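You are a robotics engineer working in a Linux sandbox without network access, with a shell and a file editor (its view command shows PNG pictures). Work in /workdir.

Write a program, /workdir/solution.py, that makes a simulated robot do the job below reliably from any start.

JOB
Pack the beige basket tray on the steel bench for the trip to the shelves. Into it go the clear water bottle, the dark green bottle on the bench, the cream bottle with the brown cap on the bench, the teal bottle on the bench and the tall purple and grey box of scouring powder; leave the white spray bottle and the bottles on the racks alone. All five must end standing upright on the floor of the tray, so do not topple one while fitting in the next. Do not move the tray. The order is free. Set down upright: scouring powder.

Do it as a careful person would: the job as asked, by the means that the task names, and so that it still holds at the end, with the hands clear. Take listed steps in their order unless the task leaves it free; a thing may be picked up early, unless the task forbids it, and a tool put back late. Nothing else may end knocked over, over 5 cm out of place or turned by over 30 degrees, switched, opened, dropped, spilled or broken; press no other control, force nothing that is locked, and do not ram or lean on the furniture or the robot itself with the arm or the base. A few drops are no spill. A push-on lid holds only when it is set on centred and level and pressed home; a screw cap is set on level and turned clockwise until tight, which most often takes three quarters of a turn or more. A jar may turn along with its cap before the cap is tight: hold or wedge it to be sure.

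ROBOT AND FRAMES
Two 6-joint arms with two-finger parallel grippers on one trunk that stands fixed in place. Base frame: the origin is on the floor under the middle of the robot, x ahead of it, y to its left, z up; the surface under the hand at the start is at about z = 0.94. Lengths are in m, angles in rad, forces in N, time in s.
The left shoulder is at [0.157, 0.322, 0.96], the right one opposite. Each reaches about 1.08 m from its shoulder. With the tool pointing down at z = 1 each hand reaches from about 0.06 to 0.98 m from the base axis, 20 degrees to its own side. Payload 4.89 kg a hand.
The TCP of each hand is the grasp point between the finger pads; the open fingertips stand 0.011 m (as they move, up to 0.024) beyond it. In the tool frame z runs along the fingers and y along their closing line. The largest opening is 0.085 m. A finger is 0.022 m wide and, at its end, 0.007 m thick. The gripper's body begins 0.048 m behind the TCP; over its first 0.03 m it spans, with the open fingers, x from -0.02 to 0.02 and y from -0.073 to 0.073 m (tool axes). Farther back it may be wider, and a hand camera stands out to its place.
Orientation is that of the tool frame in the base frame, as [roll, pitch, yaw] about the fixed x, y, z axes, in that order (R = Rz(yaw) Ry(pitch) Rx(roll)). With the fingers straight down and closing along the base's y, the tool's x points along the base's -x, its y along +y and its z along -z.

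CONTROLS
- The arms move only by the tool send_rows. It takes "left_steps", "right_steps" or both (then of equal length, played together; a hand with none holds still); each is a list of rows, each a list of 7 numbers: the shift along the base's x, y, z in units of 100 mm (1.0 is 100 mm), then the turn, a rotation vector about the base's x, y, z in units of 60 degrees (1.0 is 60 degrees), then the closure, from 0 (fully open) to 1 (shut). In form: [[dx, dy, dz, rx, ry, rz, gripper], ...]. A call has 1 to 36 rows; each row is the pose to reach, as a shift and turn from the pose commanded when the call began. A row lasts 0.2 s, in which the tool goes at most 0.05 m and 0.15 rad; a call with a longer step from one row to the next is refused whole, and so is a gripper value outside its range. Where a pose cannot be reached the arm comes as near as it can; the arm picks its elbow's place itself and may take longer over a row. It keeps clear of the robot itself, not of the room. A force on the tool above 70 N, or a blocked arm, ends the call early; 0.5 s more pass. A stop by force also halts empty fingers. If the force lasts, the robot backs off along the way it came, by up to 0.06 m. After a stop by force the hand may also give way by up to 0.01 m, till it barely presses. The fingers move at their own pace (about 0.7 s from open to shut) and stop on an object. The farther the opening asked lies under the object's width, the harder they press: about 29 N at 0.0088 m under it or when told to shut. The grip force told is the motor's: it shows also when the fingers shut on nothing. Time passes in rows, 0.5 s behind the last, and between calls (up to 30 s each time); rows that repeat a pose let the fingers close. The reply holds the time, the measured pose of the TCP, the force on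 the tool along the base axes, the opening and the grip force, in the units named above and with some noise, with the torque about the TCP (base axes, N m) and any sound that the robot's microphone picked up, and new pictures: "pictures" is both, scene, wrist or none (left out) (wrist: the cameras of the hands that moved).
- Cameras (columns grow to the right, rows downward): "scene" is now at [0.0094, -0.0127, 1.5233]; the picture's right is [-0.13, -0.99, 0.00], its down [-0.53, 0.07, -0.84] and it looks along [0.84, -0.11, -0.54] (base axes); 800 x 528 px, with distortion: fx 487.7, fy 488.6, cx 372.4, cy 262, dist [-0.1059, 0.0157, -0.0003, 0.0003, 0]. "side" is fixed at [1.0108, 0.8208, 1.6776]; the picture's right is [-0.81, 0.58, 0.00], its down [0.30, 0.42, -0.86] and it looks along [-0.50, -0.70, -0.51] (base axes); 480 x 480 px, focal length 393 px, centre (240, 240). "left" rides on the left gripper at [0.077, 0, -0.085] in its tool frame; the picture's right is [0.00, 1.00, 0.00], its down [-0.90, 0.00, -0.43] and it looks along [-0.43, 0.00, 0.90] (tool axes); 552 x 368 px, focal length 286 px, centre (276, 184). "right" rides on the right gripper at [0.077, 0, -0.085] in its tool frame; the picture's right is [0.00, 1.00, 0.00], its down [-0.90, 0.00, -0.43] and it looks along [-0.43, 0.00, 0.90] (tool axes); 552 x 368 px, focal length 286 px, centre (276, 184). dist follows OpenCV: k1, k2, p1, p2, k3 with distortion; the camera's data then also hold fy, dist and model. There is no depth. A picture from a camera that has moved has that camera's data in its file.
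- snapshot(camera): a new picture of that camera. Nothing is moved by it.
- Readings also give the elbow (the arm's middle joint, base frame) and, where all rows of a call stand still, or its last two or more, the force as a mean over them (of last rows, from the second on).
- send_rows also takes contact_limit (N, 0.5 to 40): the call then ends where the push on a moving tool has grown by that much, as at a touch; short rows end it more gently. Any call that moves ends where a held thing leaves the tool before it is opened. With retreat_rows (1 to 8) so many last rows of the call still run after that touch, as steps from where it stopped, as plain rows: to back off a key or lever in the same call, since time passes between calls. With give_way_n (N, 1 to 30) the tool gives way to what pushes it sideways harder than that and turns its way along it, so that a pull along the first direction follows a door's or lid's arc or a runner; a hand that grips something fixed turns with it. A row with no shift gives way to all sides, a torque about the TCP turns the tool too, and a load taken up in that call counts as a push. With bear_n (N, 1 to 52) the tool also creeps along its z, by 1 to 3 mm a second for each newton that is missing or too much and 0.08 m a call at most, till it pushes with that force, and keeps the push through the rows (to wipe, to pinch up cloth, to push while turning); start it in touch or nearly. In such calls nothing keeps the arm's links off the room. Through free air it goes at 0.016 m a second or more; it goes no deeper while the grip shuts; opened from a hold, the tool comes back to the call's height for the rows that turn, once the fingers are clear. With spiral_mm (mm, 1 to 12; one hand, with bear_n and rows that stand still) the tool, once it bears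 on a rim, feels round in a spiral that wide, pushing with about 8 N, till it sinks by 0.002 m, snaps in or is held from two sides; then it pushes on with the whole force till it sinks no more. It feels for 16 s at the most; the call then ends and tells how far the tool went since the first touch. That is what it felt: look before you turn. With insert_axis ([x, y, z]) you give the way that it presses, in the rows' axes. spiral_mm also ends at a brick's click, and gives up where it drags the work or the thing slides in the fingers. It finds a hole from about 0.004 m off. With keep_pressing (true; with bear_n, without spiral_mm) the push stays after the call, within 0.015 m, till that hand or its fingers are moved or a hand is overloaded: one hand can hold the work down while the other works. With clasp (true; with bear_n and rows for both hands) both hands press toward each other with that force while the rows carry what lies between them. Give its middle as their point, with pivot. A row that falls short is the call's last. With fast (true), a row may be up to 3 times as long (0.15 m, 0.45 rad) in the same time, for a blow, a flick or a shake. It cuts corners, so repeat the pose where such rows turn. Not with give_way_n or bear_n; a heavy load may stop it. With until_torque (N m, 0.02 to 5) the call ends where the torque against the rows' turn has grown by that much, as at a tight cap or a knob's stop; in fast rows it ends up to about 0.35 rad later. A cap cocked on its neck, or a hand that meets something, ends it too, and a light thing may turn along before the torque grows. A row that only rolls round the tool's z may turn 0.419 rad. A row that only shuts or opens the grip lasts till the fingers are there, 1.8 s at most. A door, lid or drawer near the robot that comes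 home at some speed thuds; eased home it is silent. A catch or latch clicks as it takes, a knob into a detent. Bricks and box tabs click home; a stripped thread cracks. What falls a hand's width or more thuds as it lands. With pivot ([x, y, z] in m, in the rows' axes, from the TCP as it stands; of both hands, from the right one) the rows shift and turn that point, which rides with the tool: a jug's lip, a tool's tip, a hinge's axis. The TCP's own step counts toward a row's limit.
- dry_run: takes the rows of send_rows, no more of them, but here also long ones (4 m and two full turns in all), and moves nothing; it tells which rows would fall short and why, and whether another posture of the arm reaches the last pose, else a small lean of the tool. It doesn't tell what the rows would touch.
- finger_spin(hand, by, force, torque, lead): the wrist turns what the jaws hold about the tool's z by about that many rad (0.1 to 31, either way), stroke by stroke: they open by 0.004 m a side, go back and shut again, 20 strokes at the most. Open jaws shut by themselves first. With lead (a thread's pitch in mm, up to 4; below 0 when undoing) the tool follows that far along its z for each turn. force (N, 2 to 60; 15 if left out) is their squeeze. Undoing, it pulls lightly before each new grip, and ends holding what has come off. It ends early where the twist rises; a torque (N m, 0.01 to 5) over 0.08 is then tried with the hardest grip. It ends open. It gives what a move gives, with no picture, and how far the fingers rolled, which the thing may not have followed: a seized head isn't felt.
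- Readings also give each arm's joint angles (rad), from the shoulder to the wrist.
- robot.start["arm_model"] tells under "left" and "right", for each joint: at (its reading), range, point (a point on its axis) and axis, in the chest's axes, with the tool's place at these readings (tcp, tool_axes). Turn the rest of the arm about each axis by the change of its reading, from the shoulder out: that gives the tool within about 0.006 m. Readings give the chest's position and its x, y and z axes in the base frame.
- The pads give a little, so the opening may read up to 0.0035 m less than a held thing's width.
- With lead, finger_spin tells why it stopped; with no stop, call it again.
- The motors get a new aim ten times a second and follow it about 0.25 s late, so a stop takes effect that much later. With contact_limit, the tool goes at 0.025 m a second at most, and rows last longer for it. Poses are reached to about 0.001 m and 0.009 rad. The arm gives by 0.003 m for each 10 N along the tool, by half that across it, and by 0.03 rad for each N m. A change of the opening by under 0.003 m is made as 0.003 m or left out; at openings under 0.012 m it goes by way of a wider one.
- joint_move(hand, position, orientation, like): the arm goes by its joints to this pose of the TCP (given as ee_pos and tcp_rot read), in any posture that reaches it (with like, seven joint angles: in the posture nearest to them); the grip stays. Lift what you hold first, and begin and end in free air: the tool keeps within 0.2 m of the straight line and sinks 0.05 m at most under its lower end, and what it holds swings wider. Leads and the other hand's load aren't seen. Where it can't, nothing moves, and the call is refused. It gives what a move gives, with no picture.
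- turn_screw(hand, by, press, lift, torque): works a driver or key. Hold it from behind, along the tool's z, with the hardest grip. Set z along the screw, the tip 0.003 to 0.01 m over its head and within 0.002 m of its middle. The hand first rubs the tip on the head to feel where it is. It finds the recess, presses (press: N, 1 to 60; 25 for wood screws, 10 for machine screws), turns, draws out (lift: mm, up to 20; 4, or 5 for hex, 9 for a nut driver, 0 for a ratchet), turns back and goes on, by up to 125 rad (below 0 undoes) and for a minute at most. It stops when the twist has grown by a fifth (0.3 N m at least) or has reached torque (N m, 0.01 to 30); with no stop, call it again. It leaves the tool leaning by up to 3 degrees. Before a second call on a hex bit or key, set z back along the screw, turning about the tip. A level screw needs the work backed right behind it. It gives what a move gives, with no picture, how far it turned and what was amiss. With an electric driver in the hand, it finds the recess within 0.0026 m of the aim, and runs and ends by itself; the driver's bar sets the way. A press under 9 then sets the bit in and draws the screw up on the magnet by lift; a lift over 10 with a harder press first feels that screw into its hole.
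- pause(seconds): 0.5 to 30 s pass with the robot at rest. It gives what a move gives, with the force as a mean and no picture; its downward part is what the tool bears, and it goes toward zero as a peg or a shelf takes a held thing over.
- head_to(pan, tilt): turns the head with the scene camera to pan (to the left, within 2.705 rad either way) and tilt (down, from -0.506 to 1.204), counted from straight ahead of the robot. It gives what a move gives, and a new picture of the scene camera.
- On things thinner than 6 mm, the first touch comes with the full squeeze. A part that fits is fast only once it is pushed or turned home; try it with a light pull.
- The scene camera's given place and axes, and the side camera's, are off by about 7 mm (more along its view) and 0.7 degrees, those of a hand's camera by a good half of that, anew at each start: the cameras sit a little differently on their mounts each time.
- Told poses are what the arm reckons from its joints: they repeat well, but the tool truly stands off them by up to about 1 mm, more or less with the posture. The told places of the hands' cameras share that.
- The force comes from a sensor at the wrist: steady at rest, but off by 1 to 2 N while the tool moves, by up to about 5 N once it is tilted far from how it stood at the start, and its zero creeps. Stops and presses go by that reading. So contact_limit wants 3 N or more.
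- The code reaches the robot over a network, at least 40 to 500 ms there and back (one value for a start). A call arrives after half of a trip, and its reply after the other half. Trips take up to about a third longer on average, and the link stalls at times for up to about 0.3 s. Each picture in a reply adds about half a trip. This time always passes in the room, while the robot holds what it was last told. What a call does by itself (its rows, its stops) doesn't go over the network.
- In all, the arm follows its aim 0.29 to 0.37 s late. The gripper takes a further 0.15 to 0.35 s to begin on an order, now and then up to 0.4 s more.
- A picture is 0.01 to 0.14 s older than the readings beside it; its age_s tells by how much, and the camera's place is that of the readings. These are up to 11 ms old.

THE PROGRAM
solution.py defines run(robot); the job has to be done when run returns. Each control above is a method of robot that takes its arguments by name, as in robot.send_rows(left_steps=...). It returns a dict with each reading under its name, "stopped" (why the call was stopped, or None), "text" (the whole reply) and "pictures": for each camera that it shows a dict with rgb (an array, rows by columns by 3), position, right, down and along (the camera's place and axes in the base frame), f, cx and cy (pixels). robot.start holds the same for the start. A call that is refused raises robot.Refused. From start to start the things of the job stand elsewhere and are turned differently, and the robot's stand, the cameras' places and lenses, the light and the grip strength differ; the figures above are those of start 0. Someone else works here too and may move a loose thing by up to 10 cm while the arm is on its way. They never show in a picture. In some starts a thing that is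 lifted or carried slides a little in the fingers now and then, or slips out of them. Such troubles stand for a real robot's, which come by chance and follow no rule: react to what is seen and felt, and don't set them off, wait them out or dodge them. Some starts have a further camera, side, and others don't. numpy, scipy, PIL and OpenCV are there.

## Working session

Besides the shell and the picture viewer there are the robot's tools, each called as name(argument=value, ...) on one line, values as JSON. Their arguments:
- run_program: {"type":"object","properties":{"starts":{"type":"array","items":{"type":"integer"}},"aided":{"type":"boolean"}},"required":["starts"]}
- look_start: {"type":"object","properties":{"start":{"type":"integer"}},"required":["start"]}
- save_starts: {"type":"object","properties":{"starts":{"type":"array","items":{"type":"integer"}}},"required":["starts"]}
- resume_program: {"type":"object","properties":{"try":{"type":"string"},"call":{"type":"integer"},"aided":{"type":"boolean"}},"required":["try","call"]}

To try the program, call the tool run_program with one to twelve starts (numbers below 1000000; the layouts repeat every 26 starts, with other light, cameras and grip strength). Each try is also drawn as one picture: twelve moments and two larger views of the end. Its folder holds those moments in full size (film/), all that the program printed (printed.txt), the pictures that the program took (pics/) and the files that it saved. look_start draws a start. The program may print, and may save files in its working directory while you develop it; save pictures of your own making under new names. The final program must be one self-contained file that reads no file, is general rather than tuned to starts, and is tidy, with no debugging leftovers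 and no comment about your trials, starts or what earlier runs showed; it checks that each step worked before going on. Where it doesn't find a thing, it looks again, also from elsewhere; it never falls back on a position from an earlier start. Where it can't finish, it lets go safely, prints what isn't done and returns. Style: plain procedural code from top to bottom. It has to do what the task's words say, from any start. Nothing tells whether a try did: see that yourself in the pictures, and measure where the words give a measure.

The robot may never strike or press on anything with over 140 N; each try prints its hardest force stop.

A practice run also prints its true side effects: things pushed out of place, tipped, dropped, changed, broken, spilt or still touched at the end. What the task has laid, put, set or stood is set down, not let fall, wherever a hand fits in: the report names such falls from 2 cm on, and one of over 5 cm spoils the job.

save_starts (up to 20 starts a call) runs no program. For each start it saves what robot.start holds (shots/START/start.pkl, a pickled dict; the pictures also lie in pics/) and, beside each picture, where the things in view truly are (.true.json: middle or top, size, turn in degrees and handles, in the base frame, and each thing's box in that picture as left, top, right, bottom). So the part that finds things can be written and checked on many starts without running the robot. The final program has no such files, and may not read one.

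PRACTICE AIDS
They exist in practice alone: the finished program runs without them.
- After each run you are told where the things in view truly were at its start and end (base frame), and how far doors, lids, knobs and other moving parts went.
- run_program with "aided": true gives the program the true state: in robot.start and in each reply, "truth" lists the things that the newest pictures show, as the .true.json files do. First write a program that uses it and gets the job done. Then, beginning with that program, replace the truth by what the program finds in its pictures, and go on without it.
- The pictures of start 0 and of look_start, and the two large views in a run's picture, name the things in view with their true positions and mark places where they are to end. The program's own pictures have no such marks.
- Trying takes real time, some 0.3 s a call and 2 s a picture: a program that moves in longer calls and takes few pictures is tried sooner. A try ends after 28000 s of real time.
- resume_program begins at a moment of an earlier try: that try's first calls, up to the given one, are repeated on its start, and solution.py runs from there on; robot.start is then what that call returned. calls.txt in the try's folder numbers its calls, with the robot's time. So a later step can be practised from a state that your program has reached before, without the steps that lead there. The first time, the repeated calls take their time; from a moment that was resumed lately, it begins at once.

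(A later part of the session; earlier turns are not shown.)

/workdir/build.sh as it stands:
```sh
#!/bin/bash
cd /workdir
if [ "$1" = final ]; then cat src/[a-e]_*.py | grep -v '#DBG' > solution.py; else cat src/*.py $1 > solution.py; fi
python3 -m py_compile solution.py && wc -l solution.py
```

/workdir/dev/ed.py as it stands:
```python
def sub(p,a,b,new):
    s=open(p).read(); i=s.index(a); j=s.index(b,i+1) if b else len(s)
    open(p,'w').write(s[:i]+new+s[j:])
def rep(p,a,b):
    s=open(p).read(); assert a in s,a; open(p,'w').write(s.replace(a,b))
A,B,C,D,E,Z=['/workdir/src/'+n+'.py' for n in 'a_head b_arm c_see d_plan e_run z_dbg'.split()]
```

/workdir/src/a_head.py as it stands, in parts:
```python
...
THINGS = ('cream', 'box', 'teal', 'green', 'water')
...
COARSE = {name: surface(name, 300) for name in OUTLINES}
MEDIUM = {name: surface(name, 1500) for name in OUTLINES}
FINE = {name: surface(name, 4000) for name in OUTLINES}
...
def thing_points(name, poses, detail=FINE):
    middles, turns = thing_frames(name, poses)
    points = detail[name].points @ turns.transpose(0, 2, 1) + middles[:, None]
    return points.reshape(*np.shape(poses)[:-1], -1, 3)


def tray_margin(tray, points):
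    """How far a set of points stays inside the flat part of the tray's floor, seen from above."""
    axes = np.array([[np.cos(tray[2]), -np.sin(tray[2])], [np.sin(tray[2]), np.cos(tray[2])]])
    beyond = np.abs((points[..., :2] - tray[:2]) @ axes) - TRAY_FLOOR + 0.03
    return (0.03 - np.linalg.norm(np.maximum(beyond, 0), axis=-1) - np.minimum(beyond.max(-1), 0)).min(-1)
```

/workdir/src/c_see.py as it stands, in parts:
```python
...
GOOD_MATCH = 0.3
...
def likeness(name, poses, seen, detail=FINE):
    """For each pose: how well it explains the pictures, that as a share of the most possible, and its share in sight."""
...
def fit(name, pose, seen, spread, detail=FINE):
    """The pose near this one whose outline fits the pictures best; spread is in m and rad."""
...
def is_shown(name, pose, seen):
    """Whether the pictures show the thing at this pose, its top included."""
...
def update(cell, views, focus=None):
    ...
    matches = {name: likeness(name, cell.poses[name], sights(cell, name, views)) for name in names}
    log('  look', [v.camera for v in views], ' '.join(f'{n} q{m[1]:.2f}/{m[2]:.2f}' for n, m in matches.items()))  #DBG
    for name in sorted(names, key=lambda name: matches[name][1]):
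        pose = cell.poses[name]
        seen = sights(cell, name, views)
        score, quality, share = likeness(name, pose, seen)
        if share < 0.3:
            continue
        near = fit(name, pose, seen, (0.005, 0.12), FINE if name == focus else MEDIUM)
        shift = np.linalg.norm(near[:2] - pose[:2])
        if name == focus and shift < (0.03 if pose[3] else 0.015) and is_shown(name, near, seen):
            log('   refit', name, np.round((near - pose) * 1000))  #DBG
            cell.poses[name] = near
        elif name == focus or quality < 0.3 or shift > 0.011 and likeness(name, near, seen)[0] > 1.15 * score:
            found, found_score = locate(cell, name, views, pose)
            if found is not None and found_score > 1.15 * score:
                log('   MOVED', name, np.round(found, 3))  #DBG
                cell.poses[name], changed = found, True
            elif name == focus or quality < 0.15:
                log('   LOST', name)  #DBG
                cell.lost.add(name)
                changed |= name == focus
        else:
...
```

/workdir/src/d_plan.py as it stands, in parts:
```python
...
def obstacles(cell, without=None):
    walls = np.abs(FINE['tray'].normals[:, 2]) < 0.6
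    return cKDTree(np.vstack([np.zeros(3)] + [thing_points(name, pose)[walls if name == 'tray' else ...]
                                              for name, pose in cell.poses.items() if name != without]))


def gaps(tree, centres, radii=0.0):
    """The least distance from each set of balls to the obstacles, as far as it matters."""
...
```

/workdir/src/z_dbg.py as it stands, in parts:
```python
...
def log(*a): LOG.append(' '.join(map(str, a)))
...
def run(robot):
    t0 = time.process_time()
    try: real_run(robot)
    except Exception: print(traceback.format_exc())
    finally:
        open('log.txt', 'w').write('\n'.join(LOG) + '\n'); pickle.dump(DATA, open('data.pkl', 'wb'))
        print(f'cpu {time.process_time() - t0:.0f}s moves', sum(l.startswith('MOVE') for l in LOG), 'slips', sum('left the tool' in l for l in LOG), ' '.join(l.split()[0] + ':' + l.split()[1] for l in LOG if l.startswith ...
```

```bash
cd /workdir && grep -n "MOVE \|handled\|MOVED\|FOUND\|LOST\|left the tool" runs/009_start9/log.txt | cut -c1-200; grep -n -A22 "^MOVE box" runs/009_start9/log.txt | cut -c1-170 | head -60
```

```text
12:MOVE cream right c1.7 [ 0.862 -0.224  1.164 -0.263  0.5  ] [ 0.636 -0.178  0.041  0.     0.     0.003]
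28:  handled cream True [ 0.636 -0.178  0.041  0.    -0.     0.003]
32:MOVE box left c2.9 [ 0.725  0.283  1.117 -1.164  0.3  ] [ 0.605 -0.075  0.339  0.     0.     0.003]
42:    t=102.8 left n=21 [0.693 0.185 1.227] [ 88 259   0  44   0] w=0.0 F=[0.1, 0.2, -0.3] STOP stopped in row 7 (left hand): the held thing left the tool; the commanded p
43:  handled box False [0.693 0.184 0.383 0.    0.044 0.003]
48:MOVE box left c2.7 [ 0.701  0.223  1.12  -1.198  0.3  ] [ 0.605 -0.075  0.343  0.     0.044  0.003]
66:  handled box True [ 0.605 -0.075  0.342  0.     0.043  0.003]
70:MOVE teal right c1.8 [ 0.565 -0.597  1.165 -0.589  0.3  ] [ 0.532 -0.246  1.867  0.     0.     0.003]
86:  handled teal True [ 0.532 -0.245  1.863  0.    -0.004  0.003]
90:MOVE green right c1.5 [ 0.537 -0.49   1.165 -0.147  0.3  ] [ 0.646 -0.271  0.344  0.     0.     0.003]
106:  handled green True [ 0.646 -0.272  0.343  0.    -0.     0.003]
110:MOVE water right c1.0 [0.405 0.186 1.156 1.053 0.3  ] [ 0.488 -0.116  0.603  0.     0.     0.003]
126:  handled water True [ 0.488 -0.116  0.598  0.    -0.005  0.003]
32:MOVE box left c2.9 [ 0.725  0.283  1.117 -1.164  0.3  ] [ 0.605 -0.075  0.339  0.     0.     0.003]
33-    t=86.1 left n=13 [0.717 0.302 1.218] [ 0  0 -1  7 -3] w=0.0853 F=[-0.4, 0.5, -0.3] 
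34-  look ['left', 'scene'] tray q0.62/0.88 cream q0.67/1.00 box q0.81/1.00 teal q-0.00/0.00 green q0.50/0.49 water q0.76/1.00
35-   refit box [  1.   0. -14.   0.   0.   0.] q0.82
36-   err tray 2,-1,-1 | cream -3,2,2 | box -1,-1,-0 | teal -0,2,-0 | green 1,1,0 | water -0,-2,0
37-    t=89.4 left n=3 [0.718 0.302 1.22 ] [ 0  0  1 -7  5] w=0.0853 F=[-0.3, -0.3, -0.5] 
38-    t=94.7 left n=23 [0.725 0.283 1.116] [-1  0 -1  4  0] w=0.0853 F=[-1.0, 0.6, -0.3] 
39-  at grip [409.59   0.9    0.9 ]
40-    t=97.0 left n=0 [0.725 0.283 1.116]  w=0.0748 F=[2.3, 0.1, -0.5] 
41-    t=100.5 left n=14 [0.726 0.283 1.226] [ 0  0  0 -6 -3] w=0.0748 F=[-0.6, 0.3, -8.6] 
42-    t=102.8 left n=21 [0.693 0.185 1.227] [ 88 259   0  44   0] w=0.0 F=[0.1, 0.2, -0.3] STOP stopped in row 7 (left hand): the held thing left the tool; the commanded
43-  handled box False [0.693 0.184 0.383 0.    0.044 0.003]
44-    t=106.3 left n=14 [0.399 0.501 1.42 ] [-1  1  0 -2  4] w=0.0853 F=[-1.0, 0.8, -0.4] 
45-  look ['scene', 'left', 'right'] tray q0.64/0.88 cream q0.67/1.00 box q-0.03/1.00 teal q0.77/1.00 green q0.53/1.00 water q0.68/1.00
46-   refit box [  8.  39. -10.   0.   0.   0.] q0.75
47-   err tray 2,-1,-1 | cream -3,2,2 | box -4,-1,-1 | teal -0,2,-0 | green 1,1,0 | water -0,-2,0
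48:MOVE box left c2.7 [ 0.701  0.223  1.12  -1.198  0.3  ] [ 0.605 -0.075  0.343  0.     0.044  0.003]
49-    t=118.2 left n=13 [0.694 0.242 1.221] [ 1 -1 -1  3 -8] w=0.0853 F=[-0.9, 0.3, -0.6] 
50-  look ['left', 'scene'] tray q0.62/0.88 cream q0.66/1.00 box q0.71/1.00 teal q-0.00/0.00 green q0.51/0.51 water q0.75/1.00
51-   refit box [  2.   0. -22.   0.   0.   0.] q0.73
52-   err tray 2,-1,-1 | cream -3,2,2 | box -2,-0,-2 | teal -0,2,-0 | green 1,1,0 | water -0,-2,0
53-    t=121.6 left n=3 [0.696 0.244 1.222] [ 0  0  0 -3  5] w=0.0853 F=[-0.3, 0.3, -0.4] 
54-    t=126.9 left n=23 [0.703 0.224 1.12 ] [0 0 0 6 2] w=0.0853 F=[-0.6, 0.9, -0.4] 
55-  at grip [365.43   0.81   0.9 ]
56-    t=129.0 left n=0 [0.704 0.225 1.12 ]  w=0.0756 F=[0.8, 1.3, 0.0] 
57-    t=132.3 left n=13 [0.703 0.224 1.226] [ 0  0  0 -1 -5] w=0.0756 F=[0.2, 0.5, -8.9] 
58-    t=136.6 left n=18 [ 0.605 -0.074  1.227] [ 0 -1  0 -1  0] w=0.0756 F=[-0.6, 0.6, -8.5] 
59-  look ['left', 'scene'] tray q0.55/0.83 cream q0.58/1.00 teal q0.29/0.05 green q0.50/0.48 water q0.76/1.00
60-   err tray 2,-1,-1 | cream -3,2,2 | box -1,1,-1 | teal -0,2,-0 | green 1,1,0 | water -0,-2,0
61-    t=139.8 left n=26 [ 0.605 -0.074  1.215] [  0   0 105  -1   0] w=0.0748 F=[-0.8, 0.1, -9.4] STOP stopped in row 6 (left hand): the force on the tool changed by as 
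62-    t=144.4 left n=23 [ 0.604 -0.074  1.13 ] [-1  0 20 -1  0] w=0.0748 F=[-0.6, 0.9, -5.9] STOP stopped in row 20 (left hand): the force on the tool changed by as much
63-    t=145.6 left n=7 [ 0.604 -0.074  1.13 ] [-1  0 20 -1  0] w=0.0748 F=[-1.0, 1.0, -5.0] STOP stopped in row 3 (left hand): the force on the tool changed by as much a
64-    t=147.5 left n=0 [ 0.604 -0.074  1.13 ]  w=0.0853 F=[0.4, 0.2, -0.6] 
65-    t=150.4 left n=11 [ 0.598 -0.054  1.233] [0 0 1 1 2] w=0.0853 F=[-0.7, 0.7, -0.4] 
66-  handled box True [ 0.605 -0.075  0.342  0.     0.043  0.003]
67-    t=154.7 left n=18 [0.4   0.499 1.42 ] [ 0 -1  0 -4  2] w=0.0853 F=[-0.5, -0.2, -0.4] 
68-  look ['scene', 'left', 'right'] tray q0.64/0.73 cream q0.64/1.00 box q0.69/1.00 teal q0.78/1.00 green q0.52/1.00 water q0.68/1.00
69-   err tray 2,-1,-1 | cream -3,2,2 | box -0,0,-0 | teal -0,2,-0 | green 1,1,0 | water -0,-2,0
70-MOVE teal right c1.8 [ 0.565 -0.597  1.165 -0.589  0.3  ] [ 0.532 -0.246  1.867  0.     0.     0.003]
```

```bash
cd /workdir && export OMP_NUM_THREADS=1 OPENBLAS_NUM_THREADS=1 && python3 - <<'E'
exec(open('dev/ed.py').read())
sub(C,"        near = fit(name, pose, seen, (0.005, 0.12), FINE if","            found, found_score","""        near = fit(name, pose, seen, (0.005, 0.12)) if name == focus else fit(name, pose, seen, (0.005, 0), MEDIUM)
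        shift = np.linalg.norm(near[:2] - pose[:2])
        is_off = name == focus or shift > 0.006 and likeness(name, near, seen)[0] > 1.15 * score
        if is_off and shift < (0.03 if pose[3] else 0.015) and is_shown(name, near, seen):
            log('   refit' if name == focus else '   NUDGED', name, np.round((near - pose) * 1000))  #DBG
            cell.poses[name] = near
            cell.lost.discard(name)
            changed |= name != focus
        elif name == focus or is_off and shift > 0.011 or quality < GOOD_MATCH:
""")
rep(Z,"'   FOUND')","'   FOUND', '   NUDGED')")
E
cat > dev/h_move.py <<'E'


# practice harness: makes beliefs stale, as if someone had moved a thing while the arm is on its way
HM = SimpleNamespace(rng=None, n=0)
real_next = next_move
def next_move(cell):
    if HM.rng is None: HM.rng = np.random.default_rng(int(cell.robot.start['pictures']['scene']['f'] * 1000) + 5)
    HM.n += 1
    move = real_next(cell)
    if move is None or HM.n % 2 == 0 or HM.n > 7: return move
    rng = HM.rng; kind = rng.random()
    name = move.name if kind < 0.55 else 'tray' if kind < 0.7 and not cell.placed else rng.choice([n for n in THINGS if n in cell.poses])
    old = cell.poses[name].copy()
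    for _ in range(200):
        a, d = rng.uniform(0, 7), rng.uniform(0.02, 0.1)
        cell.poses[name] = old + [d * np.cos(a), d * np.sin(a), rng.normal(0, 0.3), 0, 0, 0]
        inside = tray_margin(cell.poses['tray'], thing_points(name, cell.poses[name], COARSE)) > 0
        if gaps(obstacles(cell, name), thing_points(name, cell.poses[name])) > 0.01 and 0.41 < cell.poses[name][0] < 1.0 and (name == 'tray' or inside == (name in cell.placed)):
            log('STALE', name, np.round(cell.poses[name] - old, 3)); return real_next(cell)
    cell.poses[name] = old
    return move
E
./build.sh dev/h_move.py
```

```text
1190 solution.py
```

run_program(starts=[146,147,148,149,150,151,152,153], aided=true)

```text
start 146: the program ran to its end; ended at 452 s after 141 calls; force stops 0; side effects: none; picture: runs/016_start146/film.png
truly, at the start (base frame, m): scouring powder box middle [0.844, 0.432, 1.04], turned -98.0 degrees; beige tray top [0.5, -0.046, 0.943], turned -1.0 degrees; tile cleaner bottle middle [0.796, -0.025, 1.051], turned 7.0 degrees; toilet cleaner bottle middle [0.775, -0.203, 1.051], turned -34.0 degrees; floor cleaner bottle middle [0.607, -0.284, 1.051], turned 150.0 degrees; water bottle middle [0.627, 0.489, 1.046], turned -69.0 degrees; bottle cap middle [0.607, -0.284, 1.156], turned 150.0 degrees; bottle cap middle [0.775, -0.203, 1.156], turned -34.0 degrees; basket tray middle [0.5, -0.046, 0.978], turned -1.0 degrees; bottle cap middle [0.796, -0.025, 1.156], turned 7.0 degrees; lid middle [0.627, 0.489, 1.15], turned -69.0 degrees
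truly, at the end (base frame, m): scouring powder box middle [0.413, 0.021, 1.043], turned -92.0 degrees; beige tray top [0.5, -0.046, 0.943], turned -1.0 degrees; tile cleaner bottle middle [0.61, -0.012, 1.054], turned 83.0 degrees; toilet cleaner bottle middle [0.582, -0.124, 1.054], turned -1.0 degrees; floor cleaner bottle middle [0.41, -0.11, 1.054], turned 146.0 degrees; water bottle middle [0.504, -0.046, 1.049], turned -92.0 degrees
truly, parts that move: price checker switch turns from 8 (shut) to -8 (open) degrees: 8 at the start, 8 to 8 on the way, 8 at the end; print key slides from 0 (shut) to 3 (open) mm: -0 at the start, -0 to -0 on the way, -0 at the end; printer switch turns from 8 (shut) to -8 (open) degrees: 8 at the start, 8 to 8 on the way, 8 at the end; printer lid turns from 0 (shut) to 100 (open) degrees: -0 at the start, -0 to -0 on the way, -0 at the end; kitchen scale tare button slides from 0 (shut) to 2 (open) mm: -0 at the start, -0 to -0 on the way, -0 at the end; top drawer unit drawer slides from 0 (shut) to 465 (open) mm: 0 at the start, 0 to 0 on the way, 0 at the end
All five things stand upright in the tray.
cpu 226s moves 10 slips 0 MOVED:cream MOVED:teal MOVED:water MOVED:water MOVED:box MOVED:green

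start 147: the program ran to its end; ended at 797 s after 303 calls; force stops 0; side effects: none; picture: runs/016_start147/film.png
truly, at the start (base frame, m): scouring powder box middle [0.952, 0.285, 1.04], turned 107.0 degrees; beige tray top [0.623, -0.053, 0.943], turned 178.0 degrees; tile cleaner bottle middle [0.932, -0.113, 1.051], turned 12.0 degrees; toilet cleaner bottle middle [0.908, -0.344, 1.051], turned 137.0 degrees; floor cleaner bottle middle [0.492, -0.5, 1.051], turned -49.0 degrees; water bottle middle [0.572, 0.487, 1.046], turned 118.0 degrees; lid middle [0.572, 0.487, 1.15], turned 118.0 degrees; bottle cap middle [0.492, -0.5, 1.156], turned -49.0 degrees; basket tray middle [0.623, -0.053, 0.978], turned 178.0 degrees; bottle cap middle [0.908, -0.344, 1.156], turned 137.0 degrees
truly, at the end (base frame, m): scouring powder box middle [0.952, 0.285, 1.04], turned 107.0 degrees; beige tray top [0.623, -0.053, 0.943], turned 178.0 degrees; tile cleaner bottle middle [0.725, -0.074, 1.054], turned 85.0 degrees; toilet cleaner bottle middle [0.622, -0.122, 1.054], turned 153.0 degrees; floor cleaner bottle middle [0.518, -0.118, 1.054], turned -88.0 degrees; water bottle middle [0.524, 0.016, 1.049], turned 91.0 degrees
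truly, parts that move: print key slides from 0 (shut) to 3 (open) mm: -0 at the start, -0 to -0 on the way, -0 at the end; price checker switch turns from 8 (shut) to -8 (open) degrees: 8 at the start, 8 to 8 on the way, 8 at the end; printer switch turns from 8 (shut) to -8 (open) degrees: 8 at the start, 8 to 8 on the way, 8 at the end; printer lid turns from 0 (shut) to 100 (open) degrees: -0 at the start, -0 to -0 on the way, -0 at the end; kitchen scale tare button slides from 0 (shut) to 2 (open) mm: -0 at the start, -0 to -0 on the way, -0 at the end; top drawer unit drawer slides from 0 (shut) to 465 (open) mm: 0 at the start, 0 to 0 on the way, 0 at the end
Not standing in the tray: box
cpu 346s moves 25 slips 0 MOVED:cream NUDGED:teal NUDGED:teal MOVED:water MOVED:teal NUDGED:teal MOVED:green NUDGED:green NUDGED:cream LOST:box LOST:box LOST:box LOST:box LOST:box LOST:box LOST:box

start 148: the program ran to its end; ended at 404 s after 134 calls; force stops 0; side effects: none; picture: runs/016_start148/film.png
truly, at the start (base frame, m): scouring powder box middle [0.619, 0.227, 1.04], turned -105.0 degrees; beige tray top [0.489, -0.059, 0.943], turned 95.0 degrees; tile cleaner bottle middle [0.785, -0.139, 1.051], turned -120.0 degrees; toilet cleaner bottle middle [0.91, -0.514, 1.051], turned 20.0 degrees; floor cleaner bottle middle [0.477, -0.349, 1.051], turned 30.0 degrees; water bottle middle [0.483, 0.36, 1.046], turned 42.0 degrees; bottle cap middle [0.477, -0.349, 1.156], turned 30.0 degrees; lid middle [0.483, 0.36, 1.15], turned 42.0 degrees; basket tray middle [0.489, -0.059, 0.978], turned 95.0 degrees; bottle cap middle [0.785, -0.139, 1.156], turned -120.0 degrees
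truly, at the end (base frame, m): scouring powder box middle [0.54, 0.039, 1.043], turned -86.0 degrees; beige tray top [0.489, -0.059, 0.943], turned 95.0 degrees; tile cleaner bottle middle [0.537, -0.061, 1.054], turned 176.0 degrees; toilet cleaner bottle middle [0.552, -0.157, 1.054], turned 3.0 degrees; floor cleaner bottle middle [0.429, -0.149, 1.054], turned 91.0 degrees; water bottle middle [0.415, 0.03, 1.049], turned 42.0 degrees; bottle cap middle [0.429, -0.149, 1.159], turned 91.0 degrees
truly, parts that move: price checker switch turns from 8 (shut) to -8 (open) degrees: 8 at the start, 8 to 8 on the way, 8 at the end; print key slides from 0 (shut) to 3 (open) mm: -0 at the start, -0 to -0 on the way, -0 at the end; printer switch turns from 8 (shut) to -8 (open) degrees: 8 at the start, 8 to 8 on the way, 8 at the end; top drawer unit drawer slides from 0 (shut) to 465 (open) mm: 0 at the start, 0 to 0 on the way, 0 at the end; printer lid turns from 0 (shut) to 100 (open) degrees: -0 at the start, -0 to -0 on the way, -0 at the end
All five things stand upright in the tray.
cpu 184s moves 9 slips 0 MOVED:cream MOVED:cream MOVED:green MOVED:green

start 149: the program ran to its end; ended at 406 s after 137 calls; force stops 0; side effects: none; picture: runs/016_start149/film.png
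truly, at the start (base frame, m): scouring powder box middle [0.605, 0.477, 1.04], turned -171.0 degrees; beige tray top [0.591, 0.019, 0.943], turned -167.0 degrees; tile cleaner bottle middle [0.885, -0.133, 1.051], turned -39.0 degrees; toilet cleaner bottle middle [0.468, -0.275, 1.051], turned 112.0 degrees; floor cleaner bottle middle [0.661, -0.447, 1.051], turned 167.0 degrees; water bottle middle [0.521, 0.286, 1.046], turned -28.0 degrees; bottle cap middle [0.468, -0.275, 1.156], turned 112.0 degrees; lid middle [0.521, 0.286, 1.15], turned -28.0 degrees; bottle cap middle [0.661, -0.447, 1.156], turned 167.0 degrees; basket tray middle [0.591, 0.019, 0.978], turned -167.0 degrees; bottle cap middle [0.885, -0.133, 1.156], turned -39.0 degrees
truly, at the end (base frame, m): scouring powder box middle [0.609, 0.085, 1.043], turned -174.0 degrees; beige tray top [0.591, 0.019, 0.943], turned -167.0 degrees; tile cleaner bottle middle [0.701, -0.004, 1.054], turned -81.0 degrees; toilet cleaner bottle middle [0.504, -0.057, 1.054], turned 91.0 degrees; floor cleaner bottle middle [0.608, -0.039, 1.054], turned 128.0 degrees; water bottle middle [0.482, 0.065, 1.049], turned -27.0 degrees
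truly, parts that move: print key slides from 0 (shut) to 3 (open) mm: -0 at the start, -0 to -0 on the way, -0 at the end; printer switch turns from 8 (shut) to -8 (open) degrees: 8 at the start, 8 to 8 on the way, 8 at the end; price checker switch turns from 8 (shut) to -8 (open) degrees: 8 at the start, 8 to 8 on the way, 8 at the end; printer lid turns from 0 (shut) to 100 (open) degrees: -0 at the start, -0 to -0 on the way, -0 at the end; top drawer unit drawer slides from 0 (shut) to 465 (open) mm: 0 at the start, 0 to 0 on the way, 0 at the end
All five things stand upright in the tray.
cpu 199s moves 9 slips 0 MOVED:tray MOVED:box MOVED:teal MOVED:teal NUDGED:cream

start 150: the program ran to its end; ended at 418 s after 134 calls; force stops 0; side effects: none; picture: runs/016_start150/film.png
truly, at the start (base frame, m): scouring powder box middle [0.577, 0.327, 1.04], turned 57.0 degrees; beige tray top [0.586, 0.055, 0.943], turned 5.0 degrees; tile cleaner bottle middle [0.916, -0.056, 1.051], turned 52.0 degrees; toilet cleaner bottle middle [0.767, -0.271, 1.051], turned -53.0 degrees; floor cleaner bottle middle [0.46, -0.513, 1.051], turned -35.0 degrees; water bottle middle [0.442, 0.38, 1.046], turned -168.0 degrees; lid middle [0.442, 0.38, 1.15], turned -168.0 degrees; bottle cap middle [0.46, -0.513, 1.156], turned -35.0 degrees; bottle cap middle [0.767, -0.271, 1.156], turned -53.0 degrees; basket tray middle [0.586, 0.055, 0.978], turned 5.0 degrees
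truly, at the end (base frame, m): scouring powder box middle [0.629, 0.111, 1.043], turned 57.0 degrees; beige tray top [0.586, 0.055, 0.943], turned 5.0 degrees; tile cleaner bottle middle [0.693, 0.018, 1.054], turned 82.0 degrees; toilet cleaner bottle middle [0.578, 0.001, 1.054], turned -64.0 degrees; floor cleaner bottle middle [0.484, -0.008, 1.054], turned -83.0 degrees; water bottle middle [0.486, 0.112, 1.049], turned -170.0 degrees
truly, parts that move: print key slides from 0 (shut) to 3 (open) mm: -0 at the start, -0 to -0 on the way, -0 at the end; printer switch turns from 8 (shut) to -8 (open) degrees: 8 at the start, 8 to 8 on the way, 8 at the end; price checker switch turns from 8 (shut) to -8 (open) degrees: 8 at the start, 8 to 8 on the way, 8 at the end; printer lid turns from 0 (shut) to 100 (open) degrees: -0 at the start, -0 to -0 on the way, -0 at the end; top drawer unit drawer slides from 0 (shut) to 465 (open) mm: 0 at the start, 0 to 0 on the way, 0 at the end
All five things stand upright in the tray.
cpu 194s moves 9 slips 0 MOVED:cream MOVED:cream MOVED:box MOVED:green

start 151: the program ran to its end; ended at 450 s after 140 calls; force stops 0; side effects: none; picture: runs/016_start151/film.png
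truly, at the start (base frame, m): scouring powder box middle [0.741, 0.319, 1.04], turned -119.0 degrees; beige tray top [0.602, -0.15, 0.943], turned -76.0 degrees; tile cleaner bottle middle [0.897, 0.04, 1.051], turned -36.0 degrees; toilet cleaner bottle middle [0.856, -0.383, 1.051], turned 151.0 degrees; floor cleaner bottle middle [0.444, -0.445, 1.051], turned 110.0 degrees; water bottle middle [0.568, 0.22, 1.046], turned 99.0 degrees; bottle cap middle [0.444, -0.445, 1.156], turned 110.0 degrees; basket tray middle [0.602, -0.15, 0.978], turned -76.0 degrees; lid middle [0.568, 0.22, 1.15], turned 99.0 degrees; bottle cap middle [0.856, -0.383, 1.156], turned 151.0 degrees
truly, at the end (base frame, m): scouring powder box middle [0.641, -0.054, 1.043], turned -169.0 degrees; beige tray top [0.602, -0.15, 0.943], turned -76.0 degrees; tile cleaner bottle middle [0.653, -0.158, 1.054], turned 27.0 degrees; toilet cleaner bottle middle [0.679, -0.246, 1.054], turned -166.0 degrees; floor cleaner bottle middle [0.554, -0.243, 1.054], turned 107.0 degrees; water bottle middle [0.521, -0.075, 1.049], turned 92.0 degrees; bottle cap middle [0.554, -0.243, 1.159], turned 107.0 degrees
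truly, parts that move: price checker switch turns from 8 (shut) to -8 (open) degrees: 8 at the start, 8 to 8 on the way, 8 at the end; print key slides from 0 (shut) to 3 (open) mm: -0 at the start, -0 to -0 on the way, -0 at the end; kitchen scale tare button slides from 0 (shut) to 2 (open) mm: -0 at the start, -0 to -0 on the way, -0 at the end; top drawer unit drawer slides from 0 (shut) to 465 (open) mm: 0 at the start, 0 to 0 on the way, 0 at the end; printer switch turns from 8 (shut) to -8 (open) degrees: 8 at the start, 8 to 8 on the way, 8 at the end; printer lid turns from 0 (shut) to 100 (open) degrees: -0 at the start, -0 to -0 on the way, -0 at the end
All five things stand upright in the tray.
cpu 186s moves 9 slips 0 MOVED:cream MOVED:water MOVED:teal MOVED:green NUDGED:teal

start 152: the program ran to its end; ended at 325 s after 109 calls; force stops 0; side effects: none; picture: runs/016_start152/film.png
truly, at the start (base frame, m): scouring powder box middle [0.877, 0.283, 1.04], turned -85.0 degrees; beige tray top [0.606, 0.006, 0.943], turned 7.0 degrees; tile cleaner bottle middle [0.952, 0.051, 1.051], turned 180.0 degrees; toilet cleaner bottle middle [0.812, -0.499, 1.051], turned -64.0 degrees; floor cleaner bottle middle [0.666, -0.488, 1.051], turned -62.0 degrees; water bottle middle [0.737, 0.365, 1.046], turned -60.0 degrees; bottle cap middle [0.666, -0.488, 1.156], turned -62.0 degrees; basket tray middle [0.606, 0.006, 0.978], turned 7.0 degrees; bottle cap middle [0.812, -0.499, 1.156], turned -64.0 degrees; lid middle [0.737, 0.365, 1.15], turned -60.0 degrees
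truly, at the end (base frame, m): scouring powder box middle [0.685, 0.076, 1.043], turned -86.0 degrees; beige tray top [0.606, 0.006, 0.943], turned 7.0 degrees; tile cleaner bottle middle [0.702, -0.044, 1.054], turned 150.0 degrees; toilet cleaner bottle middle [0.505, 0.037, 1.054], turned -86.0 degrees; floor cleaner bottle middle [0.585, -0.052, 1.054], turned -77.0 degrees; water bottle middle [0.737, 0.365, 1.046], turned -60.0 degrees
truly, parts that move: price checker switch turns from 8 (shut) to -8 (open) degrees: 8 at the start, 8 to 8 on the way, 8 at the end; print key slides from 0 (shut) to 3 (open) mm: -0 at the start, -0 to -0 on the way, -0 at the end; printer switch turns from 8 (shut) to -8 (open) degrees: 8 at the start, 8 to 8 on the way, 8 at the end; printer lid turns from 0 (shut) to 100 (open) degrees: -0 at the start, -0 to -0 on the way, -0 at the end; kitchen scale tare button slides from 0 (shut) to 2 (open) mm: -0 at the start, -0 to -0 on the way, -0 at the end; top drawer unit drawer slides from 0 (shut) to 465 (open) mm: 0 at the start, 0 to 0 on the way, 0 at the end
Not standing in the tray: water
cpu 153s moves 6 slips 0 MOVED:cream MOVED:water NUDGED:water NUDGED:water NUDGED:water LOST:green LOST:green MOVED:green

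start 153: the program ran to its end; ended at 383 s after 130 calls; force stops 0; side effects: none; picture: runs/016_start153/film.png
truly, at the start (base frame, m): scouring powder box middle [0.91, 0.406, 1.04], turned -27.0 degrees; beige tray top [0.541, 0.106, 0.943], turned 63.0 degrees; tile cleaner bottle middle [0.861, -0.115, 1.051], turned -5.0 degrees; toilet cleaner bottle middle [0.651, -0.248, 1.051], turned -170.0 degrees; floor cleaner bottle middle [0.515, -0.437, 1.051], turned 20.0 degrees; water bottle middle [0.42, 0.487, 1.046], turned 31.0 degrees; lid middle [0.42, 0.487, 1.15], turned 31.0 degrees; bottle cap middle [0.651, -0.248, 1.156], turned -170.0 degrees; bottle cap middle [0.515, -0.437, 1.156], turned 20.0 degrees; basket tray middle [0.541, 0.106, 0.978], turned 63.0 degrees
truly, at the end (base frame, m): scouring powder box middle [0.639, 0.157, 1.043], turned -120.0 degrees; beige tray top [0.541, 0.106, 0.943], turned 63.0 degrees; tile cleaner bottle middle [0.556, 0.09, 1.054], turned -34.0 degrees; toilet cleaner bottle middle [0.544, -0.012, 1.054], turned 138.0 degrees; floor cleaner bottle middle [0.438, 0.062, 1.054], turned 76.0 degrees; water bottle middle [0.529, 0.218, 1.049], turned 31.0 degrees; lid middle [0.529, 0.218, 1.153], turned 31.0 degrees
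truly, parts that move: printer switch turns from 8 (shut) to -8 (open) degrees: 8 at the start, 8 to 8 on the way, 8 at the end; print key slides from 0 (shut) to 3 (open) mm: -0 at the start, -0 to -0 on the way, -0 at the end; printer lid turns from 0 (shut) to 100 (open) degrees: -0 at the start, -0 to -0 on the way, -0 at the end; price checker switch turns from 8 (shut) to -8 (open) degrees: 8 at the start, 8 to 8 on the way, 8 at the end; kitchen scale tare button slides from 0 (shut) to 2 (open) mm: -0 at the start, -0 to -0 on the way, -0 at the end
All five things stand upright in the tray.
cpu 183s moves 8 slips 0 MOVED:cream MOVED:water MOVED:green MOVED:teal
```

```bash
cd /workdir && grep -n "STALE\|^MOVE\|handled\|MOVED\|FOUND\|LOST\|NUDGED" runs/016_start147/log.txt | cut -c1-150 | head -50; grep -n -B22 -A3 -m1 "LOST box" runs/016_start147/log.txt | cut -c1-150
```

```text
12:STALE cream [-0.044 -0.006 -0.291  0.     0.     0.   ]
13:MOVE cream right c3.3 [ 0.877 -0.12   1.163 -0.151  0.7  ] [ 0.726 -0.071  1.503  0.     0.     0.003] 0.7
23:   MOVED cream [ 0.933 -0.113  0.207  0.     0.     0.   ]
25:   NUDGED teal [4. 5. 0. 0. 0. 0.]
30:   NUDGED teal [-5. -5.  0.  0.  0.  0.]
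32:MOVE cream right c4.5 [ 0.927 -0.115  1.163  0.338  0.7  ] [ 0.726 -0.072  1.499  0.     0.     0.003] 0.7
49:  handled cream True
55:STALE water [-0.039 -0.011 -0.249  0.     0.     0.   ]
56:MOVE box left c4.8 [0.946 0.281 1.123 0.293 0.6  ] [0.639 0.005 1.481 0.    0.    0.003] 0.6
76:   MOVED water [ 0.571  0.486 -0.178  0.     0.     0.   ]
78:MOVE box left c7.0 [0.945 0.281 1.124 0.289 1.   ] [0.639 0.005 1.486 0.    0.    0.003] 1.0
92:STALE teal [-0.025 -0.066 -0.354  0.     0.     0.   ]
93:MOVE teal right c1.7 [ 0.873 -0.41   1.165  0.012  0.4  ] [ 0.623 -0.117  2.433  0.     0.     0.003] 0.4
103:   MOVED teal [ 0.908 -0.344  2.422  0.     0.     0.   ]
108:   NUDGED teal [-7. -0.  0.  0.  0.  0.]
110:MOVE teal right c2.8 [ 0.897 -0.342  1.164 -0.41   0.6  ] [ 0.622 -0.123  2.671  0.     0.     0.003] 0.6
132:  handled teal True
138:STALE green [-0.015 -0.051 -0.317  0.     0.     0.   ]
139:MOVE green right c1.7 [ 0.473 -0.551  1.165  0.195  0.2  ] [ 0.513 -0.108  1.498  0.     0.     0.003] 0.2
149:   MOVED green [ 0.491 -0.501  2.281  0.     0.     0.   ]
154:MOVE green right c2.7 [ 0.488 -0.5    1.165 -0.185  0.3  ] [ 0.513 -0.108  1.542  0.     0.     0.003] 0.3
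171:  handled green True
177:   NUDGED green [  2. -13.   0.   0.   0.   0.]
179:MOVE water left c1.5 [0.568 0.486 1.156 0.128 0.3  ] [ 0.524  0.018 -0.637  0.     0.     0.003] 0.3
195:   NUDGED cream [-6. -2.  0.  0.  0.  0.]
204:  handled water True
210:MOVE box left c12.0 [0.951 0.283 1.123 0.324 0.6  ] [ 0.633  0.005 -0.069  0.     0.     0.003] 0.6
224:MOVE box left c14.9 [0.946 0.282 1.124 0.291 1.   ] [ 0.633  0.005 -0.069  0.     0.     0.003] 1.0
241:   LOST box
246:MOVE box left c18.9 [0.951 0.283 1.124 0.301 1.   ] [ 0.633  0.005 -0.068  0.     0.     0.003] 1.0
263:   LOST box
268:MOVE box left c17.3 [0.949 0.283 1.123 0.222 0.6  ] [ 0.633  0.005 -0.072  0.     0.     0.003] 0.6
282:MOVE box left c21.6 [0.949 0.282 1.123 0.273 0.6  ] [ 0.633  0.005 -0.07   0.     0.     0.003] 0.6
296:MOVE box left c24.8 [0.946 0.281 1.124 0.282 1.   ] [ 0.633  0.005 -0.069  0.     0.     0.003] 1.0
307:   LOST box
312:MOVE box left c26.7 [0.951 0.282 1.123 0.282 0.6  ] [ 0.633  0.005 -0.069  0.     0.     0.003] 0.6
326:MOVE box left c29.8 [0.946 0.281 1.124 0.275 1.   ] [ 0.633  0.005 -0.07   0.     0.     0.003] 1.0
337:   LOST box
342:MOVE box left c31.7 [0.95  0.283 1.123 0.275 0.6  ] [ 0.633  0.005 -0.07   0.     0.     0.003] 0.6
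356:MOVE box left c34.8 [0.945 0.281 1.124 0.282 1.   ] [ 0.633  0.005 -0.07   0.     0.     0.003] 1.0
370:MOVE box left c36.7 [0.95  0.283 1.123 0.294 0.6  ] [ 0.633  0.005 -0.069  0.     0.     0.003] 0.6
384:MOVE box left c39.8 [0.945 0.281 1.124 0.284 1.   ] [ 0.633  0.005 -0.07   0.     0.     0.003] 1.0
396:   LOST box
401:MOVE box left c41.7 [0.95  0.282 1.123 0.284 0.6  ] [ 0.633  0.005 -0.07   0.     0.     0.003] 0.6
415:MOVE box left c44.8 [0.945 0.281 1.124 0.282 1.   ] [ 0.633  0.005 -0.07   0.     0.     0.003] 1.0
426:   LOST box
431:MOVE box left c46.7 [0.95  0.282 1.123 0.282 0.6  ] [ 0.633  0.005 -0.07   0.     0.     0.003] 0.6
445:MOVE box left c49.9 [0.946 0.282 1.124 0.285 1.   ] [ 0.633  0.005 -0.07   0.     0.     0.003] 1.0
457:   LOST box
219-    t=434.5 left n=0 [0.95  0.283 1.123]  w=0.0852 F=[-0.3, -0.5, -0.3] 
220-    t=437.4 left n=11 [0.913 0.272 1.216] [ 0  0  1  0 -3] w=0.0852 F=[0.0, -0.5, -1.1] 
221-    t=441.6 left n=17 [0.399 0.5   1.42 ] [-1 -1  0  2  6] w=0.0852 F=[0.4, -0.8, -0.2] 
222-  look ['scene', 'left', 'right'] tray q0.68/0.47 cream q0.68/1.00 box q0.69/1.00 teal q0.69/1.00 green q0.68/0.97 water q0.84/0.99
223-   err tray -2,-1,0 | cream -5,0,1 | box 2,-1,-0 | teal 0,-1,0 | green -3,-3,-4 | water -0,2,0
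224-MOVE box left c14.9 [0.946 0.282 1.124 0.291 1.   ] [ 0.633  0.005 -0.069  0.     0.     0.003] 1.0
225-    t=449.1 left n=18 [0.89  0.266 1.197] [ 1  1  0 -1 -6] w=0.0852 F=[-0.3, -0.5, -0.4] 
226-  look ['left', 'scene'] tray q0.78/0.40 cream q0.71/0.89 box q0.61/0.46 teal q0.85/0.30 green q0.69/0.97 water q0.83/0.99
227-    shown box q0.64/0.48 top 0.32
228-   refit box [ 5.  2. 11.  0.  0.  0.]
229-   err tray -2,-1,0 | cream -5,0,1 | box 7,1,0 | teal 0,-1,0 | green -3,-3,-4 | water -0,2,0
230-    t=453.7 left n=3 [0.894 0.265 1.197] [-1  0  0 -2  3] w=0.0852 F=[-0.9, -1.0, -1.1] 
231-  look ['left', 'scene'] tray q0.78/0.40 cream q0.71/0.89 box q0.62/0.46 teal q0.85/0.30 green q0.69/0.97 water q0.83/0.99
232-    shown box q0.61/0.44 top 0.29
233-   locate box False [0.955 0.286 1.919 0.    0.    0.   ] 142
234-    shown box q0.61/0.44 top 0.31
235-   locate box False [0.956 0.286 1.916 0.    0.    0.   ] 142
236-    shown box q0.61/0.44 top 0.31
237-   locate box False [0.956 0.287 1.026 0.    0.    0.   ] 116
238-   locate box True [ 0.955  0.286  1.919 -0.004  1.922  0.   ] 142
239-   locate box True [ 0.954  0.287  1.054 -0.059  1.464  0.   ] 106
240-   locate box True [0.945 0.282 6.244 0.048 6.428 0.   ] 124
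241:   LOST box
242-   err tray -2,-1,0 | cream -5,0,1 | box 7,1,0 | teal 0,-1,0 | green -3,-3,-4 | water -0,2,0
243-    t=464.7 left n=18 [0.401 0.499 1.419] [ 1 -1 -1  6  4] w=0.0852 F=[1.0, -0.9, -0.8] 
244-  look ['scene', 'left', 'right'] tray q0.68/0.47 cream q0.68/1.00 box q0.64/1.00 teal q0.69/1.00 green q0.68/0.97 water q0.84/0.99
```

```bash
cd /workdir && grep -n "STALE\|^MOVE\|handled\|MOVED\|FOUND\|LOST\|NUDGED" runs/016_start152/log.txt | cut -c1-150 | head -50; grep -n -B22 -A3 -m1 "MOVED water" runs/016_start152/log.txt | cut -c1-150; tail -5 runs/016_start152/log.txt
```

```text
12:STALE cream [ 0.021  0.046 -0.217  0.     0.     0.   ]
13:MOVE cream left c4.3 [ 0.963  0.098  1.162 -0.091  0.9  ] [ 0.716 -0.033 -1.312  0.     0.     0.003] 0.9
23:   MOVED cream [ 0.956  0.05  -0.049  0.     0.     0.   ]
28:MOVE cream right c4.9 [0.948 0.046 1.16  0.483 1.1  ] [ 0.704 -0.043 -0.702  0.     0.     0.003] 1.1
45:  handled cream True
51:STALE water [ 0.064 -0.015 -0.038  0.     0.     0.   ]
52:MOVE box left c6.4 [0.875 0.283 1.117 0.059 0.3  ] [0.685 0.076 1.666 0.    0.    0.003] 0.3
64:   MOVED water [1.093 0.493 1.522 1.847 1.75  0.   ]
71:   NUDGED water [-6. 13.  0.  0.  0.  0.]
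73:MOVE box left c4.9 [0.873 0.283 1.123 0.056 0.6  ] [0.684 0.075 1.644 0.    0.    0.003] 0.6
86:   NUDGED water [  6. -12.   0.   0.   0.   0.]
95:  handled box True
101:   NUDGED water [-6. 12.  0.  0.  0.  0.]
103:STALE green [-0.005  0.043 -0.511  0.     0.     0.   ]
104:MOVE teal right c1.6 [ 0.806 -0.498  1.165 -0.104  0.3  ] [ 0.507 -0.057  1.71   0.     0.     0.003] 0.3
119:   LOST green
141:   LOST green
153:   MOVED green [ 0.666 -0.489  2.051  0.     0.     0.   ]
164:  handled teal True
170:MOVE green right c1.4 [ 0.663 -0.489  1.165 -0.114  0.3  ] [ 0.585 -0.052  1.791  0.     0.     0.003] 0.3
187:  handled green True
42-  look ['right', 'scene'] tray q0.88/0.92 box q0.77/1.00 teal q-0.57/0.03 green q0.59/0.30 water q0.74/1.00
43-   err tray -1,-0,0 | cream 3,0,-9 | box -0,0,-2 | teal -3,1,0 | green -2,0,-2 | water -2,-0,0
44-    t=94.5 right n=25 [ 0.696 -0.042  1.164] [ 0  0 11  3  3] w=0.0316 F=[2.1, 0.0, -1.0] STOP stopped in row 24 (right hand): the force on the too
45-  handled cream True
46-    t=96.6 right n=0 [ 0.696 -0.042  1.164]  w=0.0595 F=[1.5, -0.5, 1.6] 
47-    t=99.3 right n=10 [ 0.633 -0.039  1.231] [-1  0  0 -1  0] w=0.0595 F=[2.3, -0.2, 1.1] 
48-    t=103.3 right n=16 [ 0.4   -0.499  1.42 ] [ 0  1  0 -2 -2] w=0.0853 F=[1.0, 0.7, 0.7] 
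49-  look ['scene', 'left', 'right'] tray q0.86/0.89 cream q0.58/1.00 box q0.80/1.00 teal q0.79/0.97 green q0.73/1.00 water q0.75/1.00
50-   err tray -1,-0,0 | cream 2,1,-10 | box -0,0,-2 | teal -3,1,0 | green -2,0,-2 | water -2,-0,0
51-STALE water [ 0.064 -0.015 -0.038  0.     0.     0.   ]
52-MOVE box left c6.4 [0.875 0.283 1.117 0.059 0.3  ] [0.685 0.076 1.666 0.    0.    0.003] 0.3
53-    t=126.1 left n=16 [0.855 0.281 1.219] [ 0 -1  0  0 -1] w=0.0853 F=[0.0, -0.7, 1.3] 
54-  look ['left', 'scene'] tray q0.87/0.89 cream q0.62/1.00 box q0.81/1.00 teal q0.74/0.97 green q0.76/1.00 water q-0.84/0.98
55-   locate water False [0.733 0.364 0.434 0.    0.    0.   ] 23
56-    shown water q0.75/0.40 top 0.38
57-   locate water False [1.077 0.442 0.445 0.    0.    0.   ] 17
58-   locate water False [ 0.662  0.335 -0.307  0.     0.     0.   ] 3
59-   locate water True [1.102 0.485 0.699 1.542 2.221 0.   ] 34
60-    shown water q0.37/0.88 top 0.58
61-   locate water True [1.088 0.477 2.177 1.379 2.324 0.   ] 29
62-   locate water True [1.093 0.493 1.522 1.847 1.75  0.   ] 35
63-    shown water q0.42/0.84 top 0.64
64:   MOVED water [1.093 0.493 1.522 1.847 1.75  0.   ]
65-    shown box q0.81/1.00 top 0.94
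66-   refit box [ 0.  0. -3.  0.  0.  0.]
67-   err tray -1,-0,0 | cream 2,1,-10 | box -0,0,-2 | teal -3,1,0 | green -2,0,-2 | water 356,128,0 lean 106/0
    t=318.0 right n=0 [ 0.583 -0.052  1.168]  w=0.0601 F=[-0.2, 0.4, 0.3] 
    t=320.9 right n=11 [ 0.563 -0.045  1.27 ] [-1  0  0 -6  3] w=0.0601 F=[0.0, 0.6, 0.0] 
    t=324.7 right n=15 [ 0.4   -0.499  1.42 ] [0 1 0 2 4] w=0.0849 F=[0.1, 2.1, 1.0] 
  look ['scene', 'left', 'right'] tray q0.84/0.46 cream q0.61/0.98 box q0.81/0.98 teal q0.70/0.99 green q0.52/0.97 water q0.42/1.00
   err tray -1,-0,0 | cream 2,1,-10 | box -1,-1,0 | teal -3,1,-1 | green 0,-0,-0 | water 350,141,0 lean 106/0
```

```bash
cd /workdir && export OMP_NUM_THREADS=1 OPENBLAS_NUM_THREADS=1 && sed -n 56,91p runs/016_start147/log.txt | cut -c1-150;  sed -n 210,221p runs/016_start147/log.txt | cut -c1-150; grep -n "snapshot" runs/016_start147/calls.txt | sed -n 14,30p | cut -c1-100
```

```text
MOVE box left c4.8 [0.946 0.281 1.123 0.293 0.6  ] [0.639 0.005 1.481 0.    0.    0.003] 0.6
    t=128.2 left n=17 [0.908 0.269 1.215] [0 0 0 1 0] w=0.0852 F=[0.1, -1.0, -0.6] 
  look ['left', 'scene'] tray q0.72/0.87 cream q0.66/1.00 box q0.70/1.00 teal q0.74/1.00 green q0.76/0.22 water q0.00/0.00
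    shown box q0.76/1.00 top 0.60
   refit box [ 4.  1. -4.  0.  0.  0.]
   err tray -2,-1,0 | cream 1,2,1 | box 1,-2,-0 | teal -7,-1,-1 | green -2,0,1 | water -40,-12,0
    t=131.8 left n=3 [0.912 0.272 1.216] [ 0  1  0 -3  0] w=0.0852 F=[-0.3, -0.2, -0.7] 
    t=137.2 left n=23 [0.95  0.282 1.123] [ 0  0  0 -3  0] w=0.0852 F=[-0.5, -0.7, -0.6] 
    shown box q0.75/0.80 top 0.21
    t=139.1 left n=0 [0.95  0.282 1.123]  w=0.0852 F=[-0.7, -0.8, -0.7] 
    t=142.0 left n=11 [0.912 0.271 1.217] [0 0 1 9 4] w=0.0852 F=[-0.2, -0.4, -1.0] 
    t=146.2 left n=17 [0.4   0.5   1.419] [ 0  0 -1 -2  2] w=0.0852 F=[0.6, -0.6, -0.8] 
  look ['scene', 'left', 'right'] tray q0.61/0.88 cream q0.64/1.00 box q0.70/1.00 teal q0.65/1.00 green q0.75/1.00 water q-0.48/1.00
   locate water False [ 0.571  0.486 -0.178  0.     0.     0.   ] 124
    shown water q0.76/1.00 top 0.92
   locate water False [ 0.456  0.699 -0.418  0.     0.     0.   ] 10
   locate water False [ 0.4    0.58  -0.156  0.     0.     0.   ] 10
   locate water True [ 0.571  0.485  6.078 -0.014  5.719  0.   ] 123
   locate water True [0.571 0.485 3.277 0.    3.526 0.   ] 125
   locate water True [ 0.569  0.488  2.117 -0.027  2.11   0.   ] 121
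   MOVED water [ 0.571  0.486 -0.178  0.     0.     0.   ]
   err tray -2,-1,0 | cream 1,2,1 | box 1,-2,-0 | teal -7,-1,-1 | green -2,0,1 | water -1,-1,0
MOVE box left c7.0 [0.945 0.281 1.124 0.289 1.   ] [0.639 0.005 1.486 0.    0.    0.003] 1.0
    t=166.6 left n=18 [0.89  0.265 1.196] [  1   1   0  -2 -11] w=0.0852 F=[-0.8, -1.2, -1.3] 
  look ['left', 'scene'] tray q0.74/0.87 cream q0.64/1.00 box q0.63/0.47 teal q0.72/1.00 green q0.77/0.22 water q0.00/0.00
    shown box q0.64/0.48 top 0.31
   refit box [ 1.  0. 36.  0.  0.  0.]
   err tray -2,-1,0 | cream 1,2,1 | box 3,-1,2 | teal -7,-1,-1 | green -2,0,1 | water -1,-1,0
    t=170.6 left n=3 [0.891 0.262 1.197] [ 0  0  0 -4  5] w=0.0852 F=[-0.3, -0.6, -0.7] 
    t=175.5 left n=21 [0.947 0.281 1.124] [0 0 0 6 6] w=0.0852 F=[-1.0, -0.5, -1.5] 
    shown box q0.09/0.54 top 0.01
    t=177.4 left n=0 [0.947 0.281 1.124]  w=0.0852 F=[-0.9, -0.8, -1.3] 
    t=180.1 left n=10 [0.891 0.262 1.196] [ 0  0  0 -1 -8] w=0.0852 F=[-0.1, -0.2, -0.9] 
    t=184.5 left n=18 [0.4   0.5   1.421] [0 0 1 1 2] w=0.0852 F=[0.5, -0.2, -0.8] 
  look ['scene', 'left', 'right'] tray q0.61/0.87 cream q0.64/1.00 box q0.69/1.00 teal q0.65/1.00 green q0.75/1.00 water q0.76/1.00
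   err tray -2,-1,0 | cream 1,2,1 | box 3,-1,2 | teal -7,-1,-1 | green -2,0,1 | water -1,-1,0
MOVE box left c12.0 [0.951 0.283 1.123 0.324 0.6  ] [ 0.633  0.005 -0.069  0.     0.     0.003] 0.6
    t=423.4 left n=18 [0.914 0.27  1.215] [ 1  0 -1 -1 -8] w=0.0852 F=[-0.7, -0.2, -0.2] 
  look ['left', 'scene'] tray q0.78/0.40 cream q0.73/0.89 box q0.77/1.00 teal q0.87/0.30 green q0.69/0.97 water q0.83/0.99
    shown box q0.77/1.00 top 0.61
   refit box [ -1.   0. -33.   0.   0.   0.]
   err tray -2,-1,0 | cream -5,0,1 | box 2,-1,-0 | teal 0,-1,0 | green -3,-3,-4 | water -0,2,0
    t=427.3 left n=3 [0.912 0.272 1.216] [0 1 0 0 2] w=0.0852 F=[0.5, -0.9, -0.3] 
    t=432.7 left n=23 [0.95  0.283 1.123] [ 0  0  0 -1  2] w=0.0852 F=[-0.2, -0.6, -0.4] 
    shown box q0.72/0.80 top 0.20
    t=434.5 left n=0 [0.95  0.283 1.123]  w=0.0852 F=[-0.3, -0.5, -0.3] 
    t=437.4 left n=11 [0.913 0.272 1.216] [ 0  0  1  0 -3] w=0.0852 F=[0.0, -0.5, -1.1] 
    t=441.6 left n=17 [0.399 0.5   1.42 ] [-1 -1  0  2  6] w=0.0852 F=[0.4, -0.8, -0.2] 
25:25 92.1 s snapshot
26:26 92.3 s snapshot
31:31 108.5 s snapshot
32:32 108.7 s snapshot
33:33 108.8 s snapshot
35:35 128.3 s snapshot
36:36 128.5 s snapshot
39:39 137.3 s snapshot
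43:43 146.3 s snapshot
44:44 146.5 s snapshot
45:45 146.7 s snapshot
47:47 166.7 s snapshot
48:48 166.8 s snapshot
51:51 175.7 s snapshot
55:55 184.6 s snapshot
56:56 184.8 s snapshot
57:57 185.0 s snapshot
```

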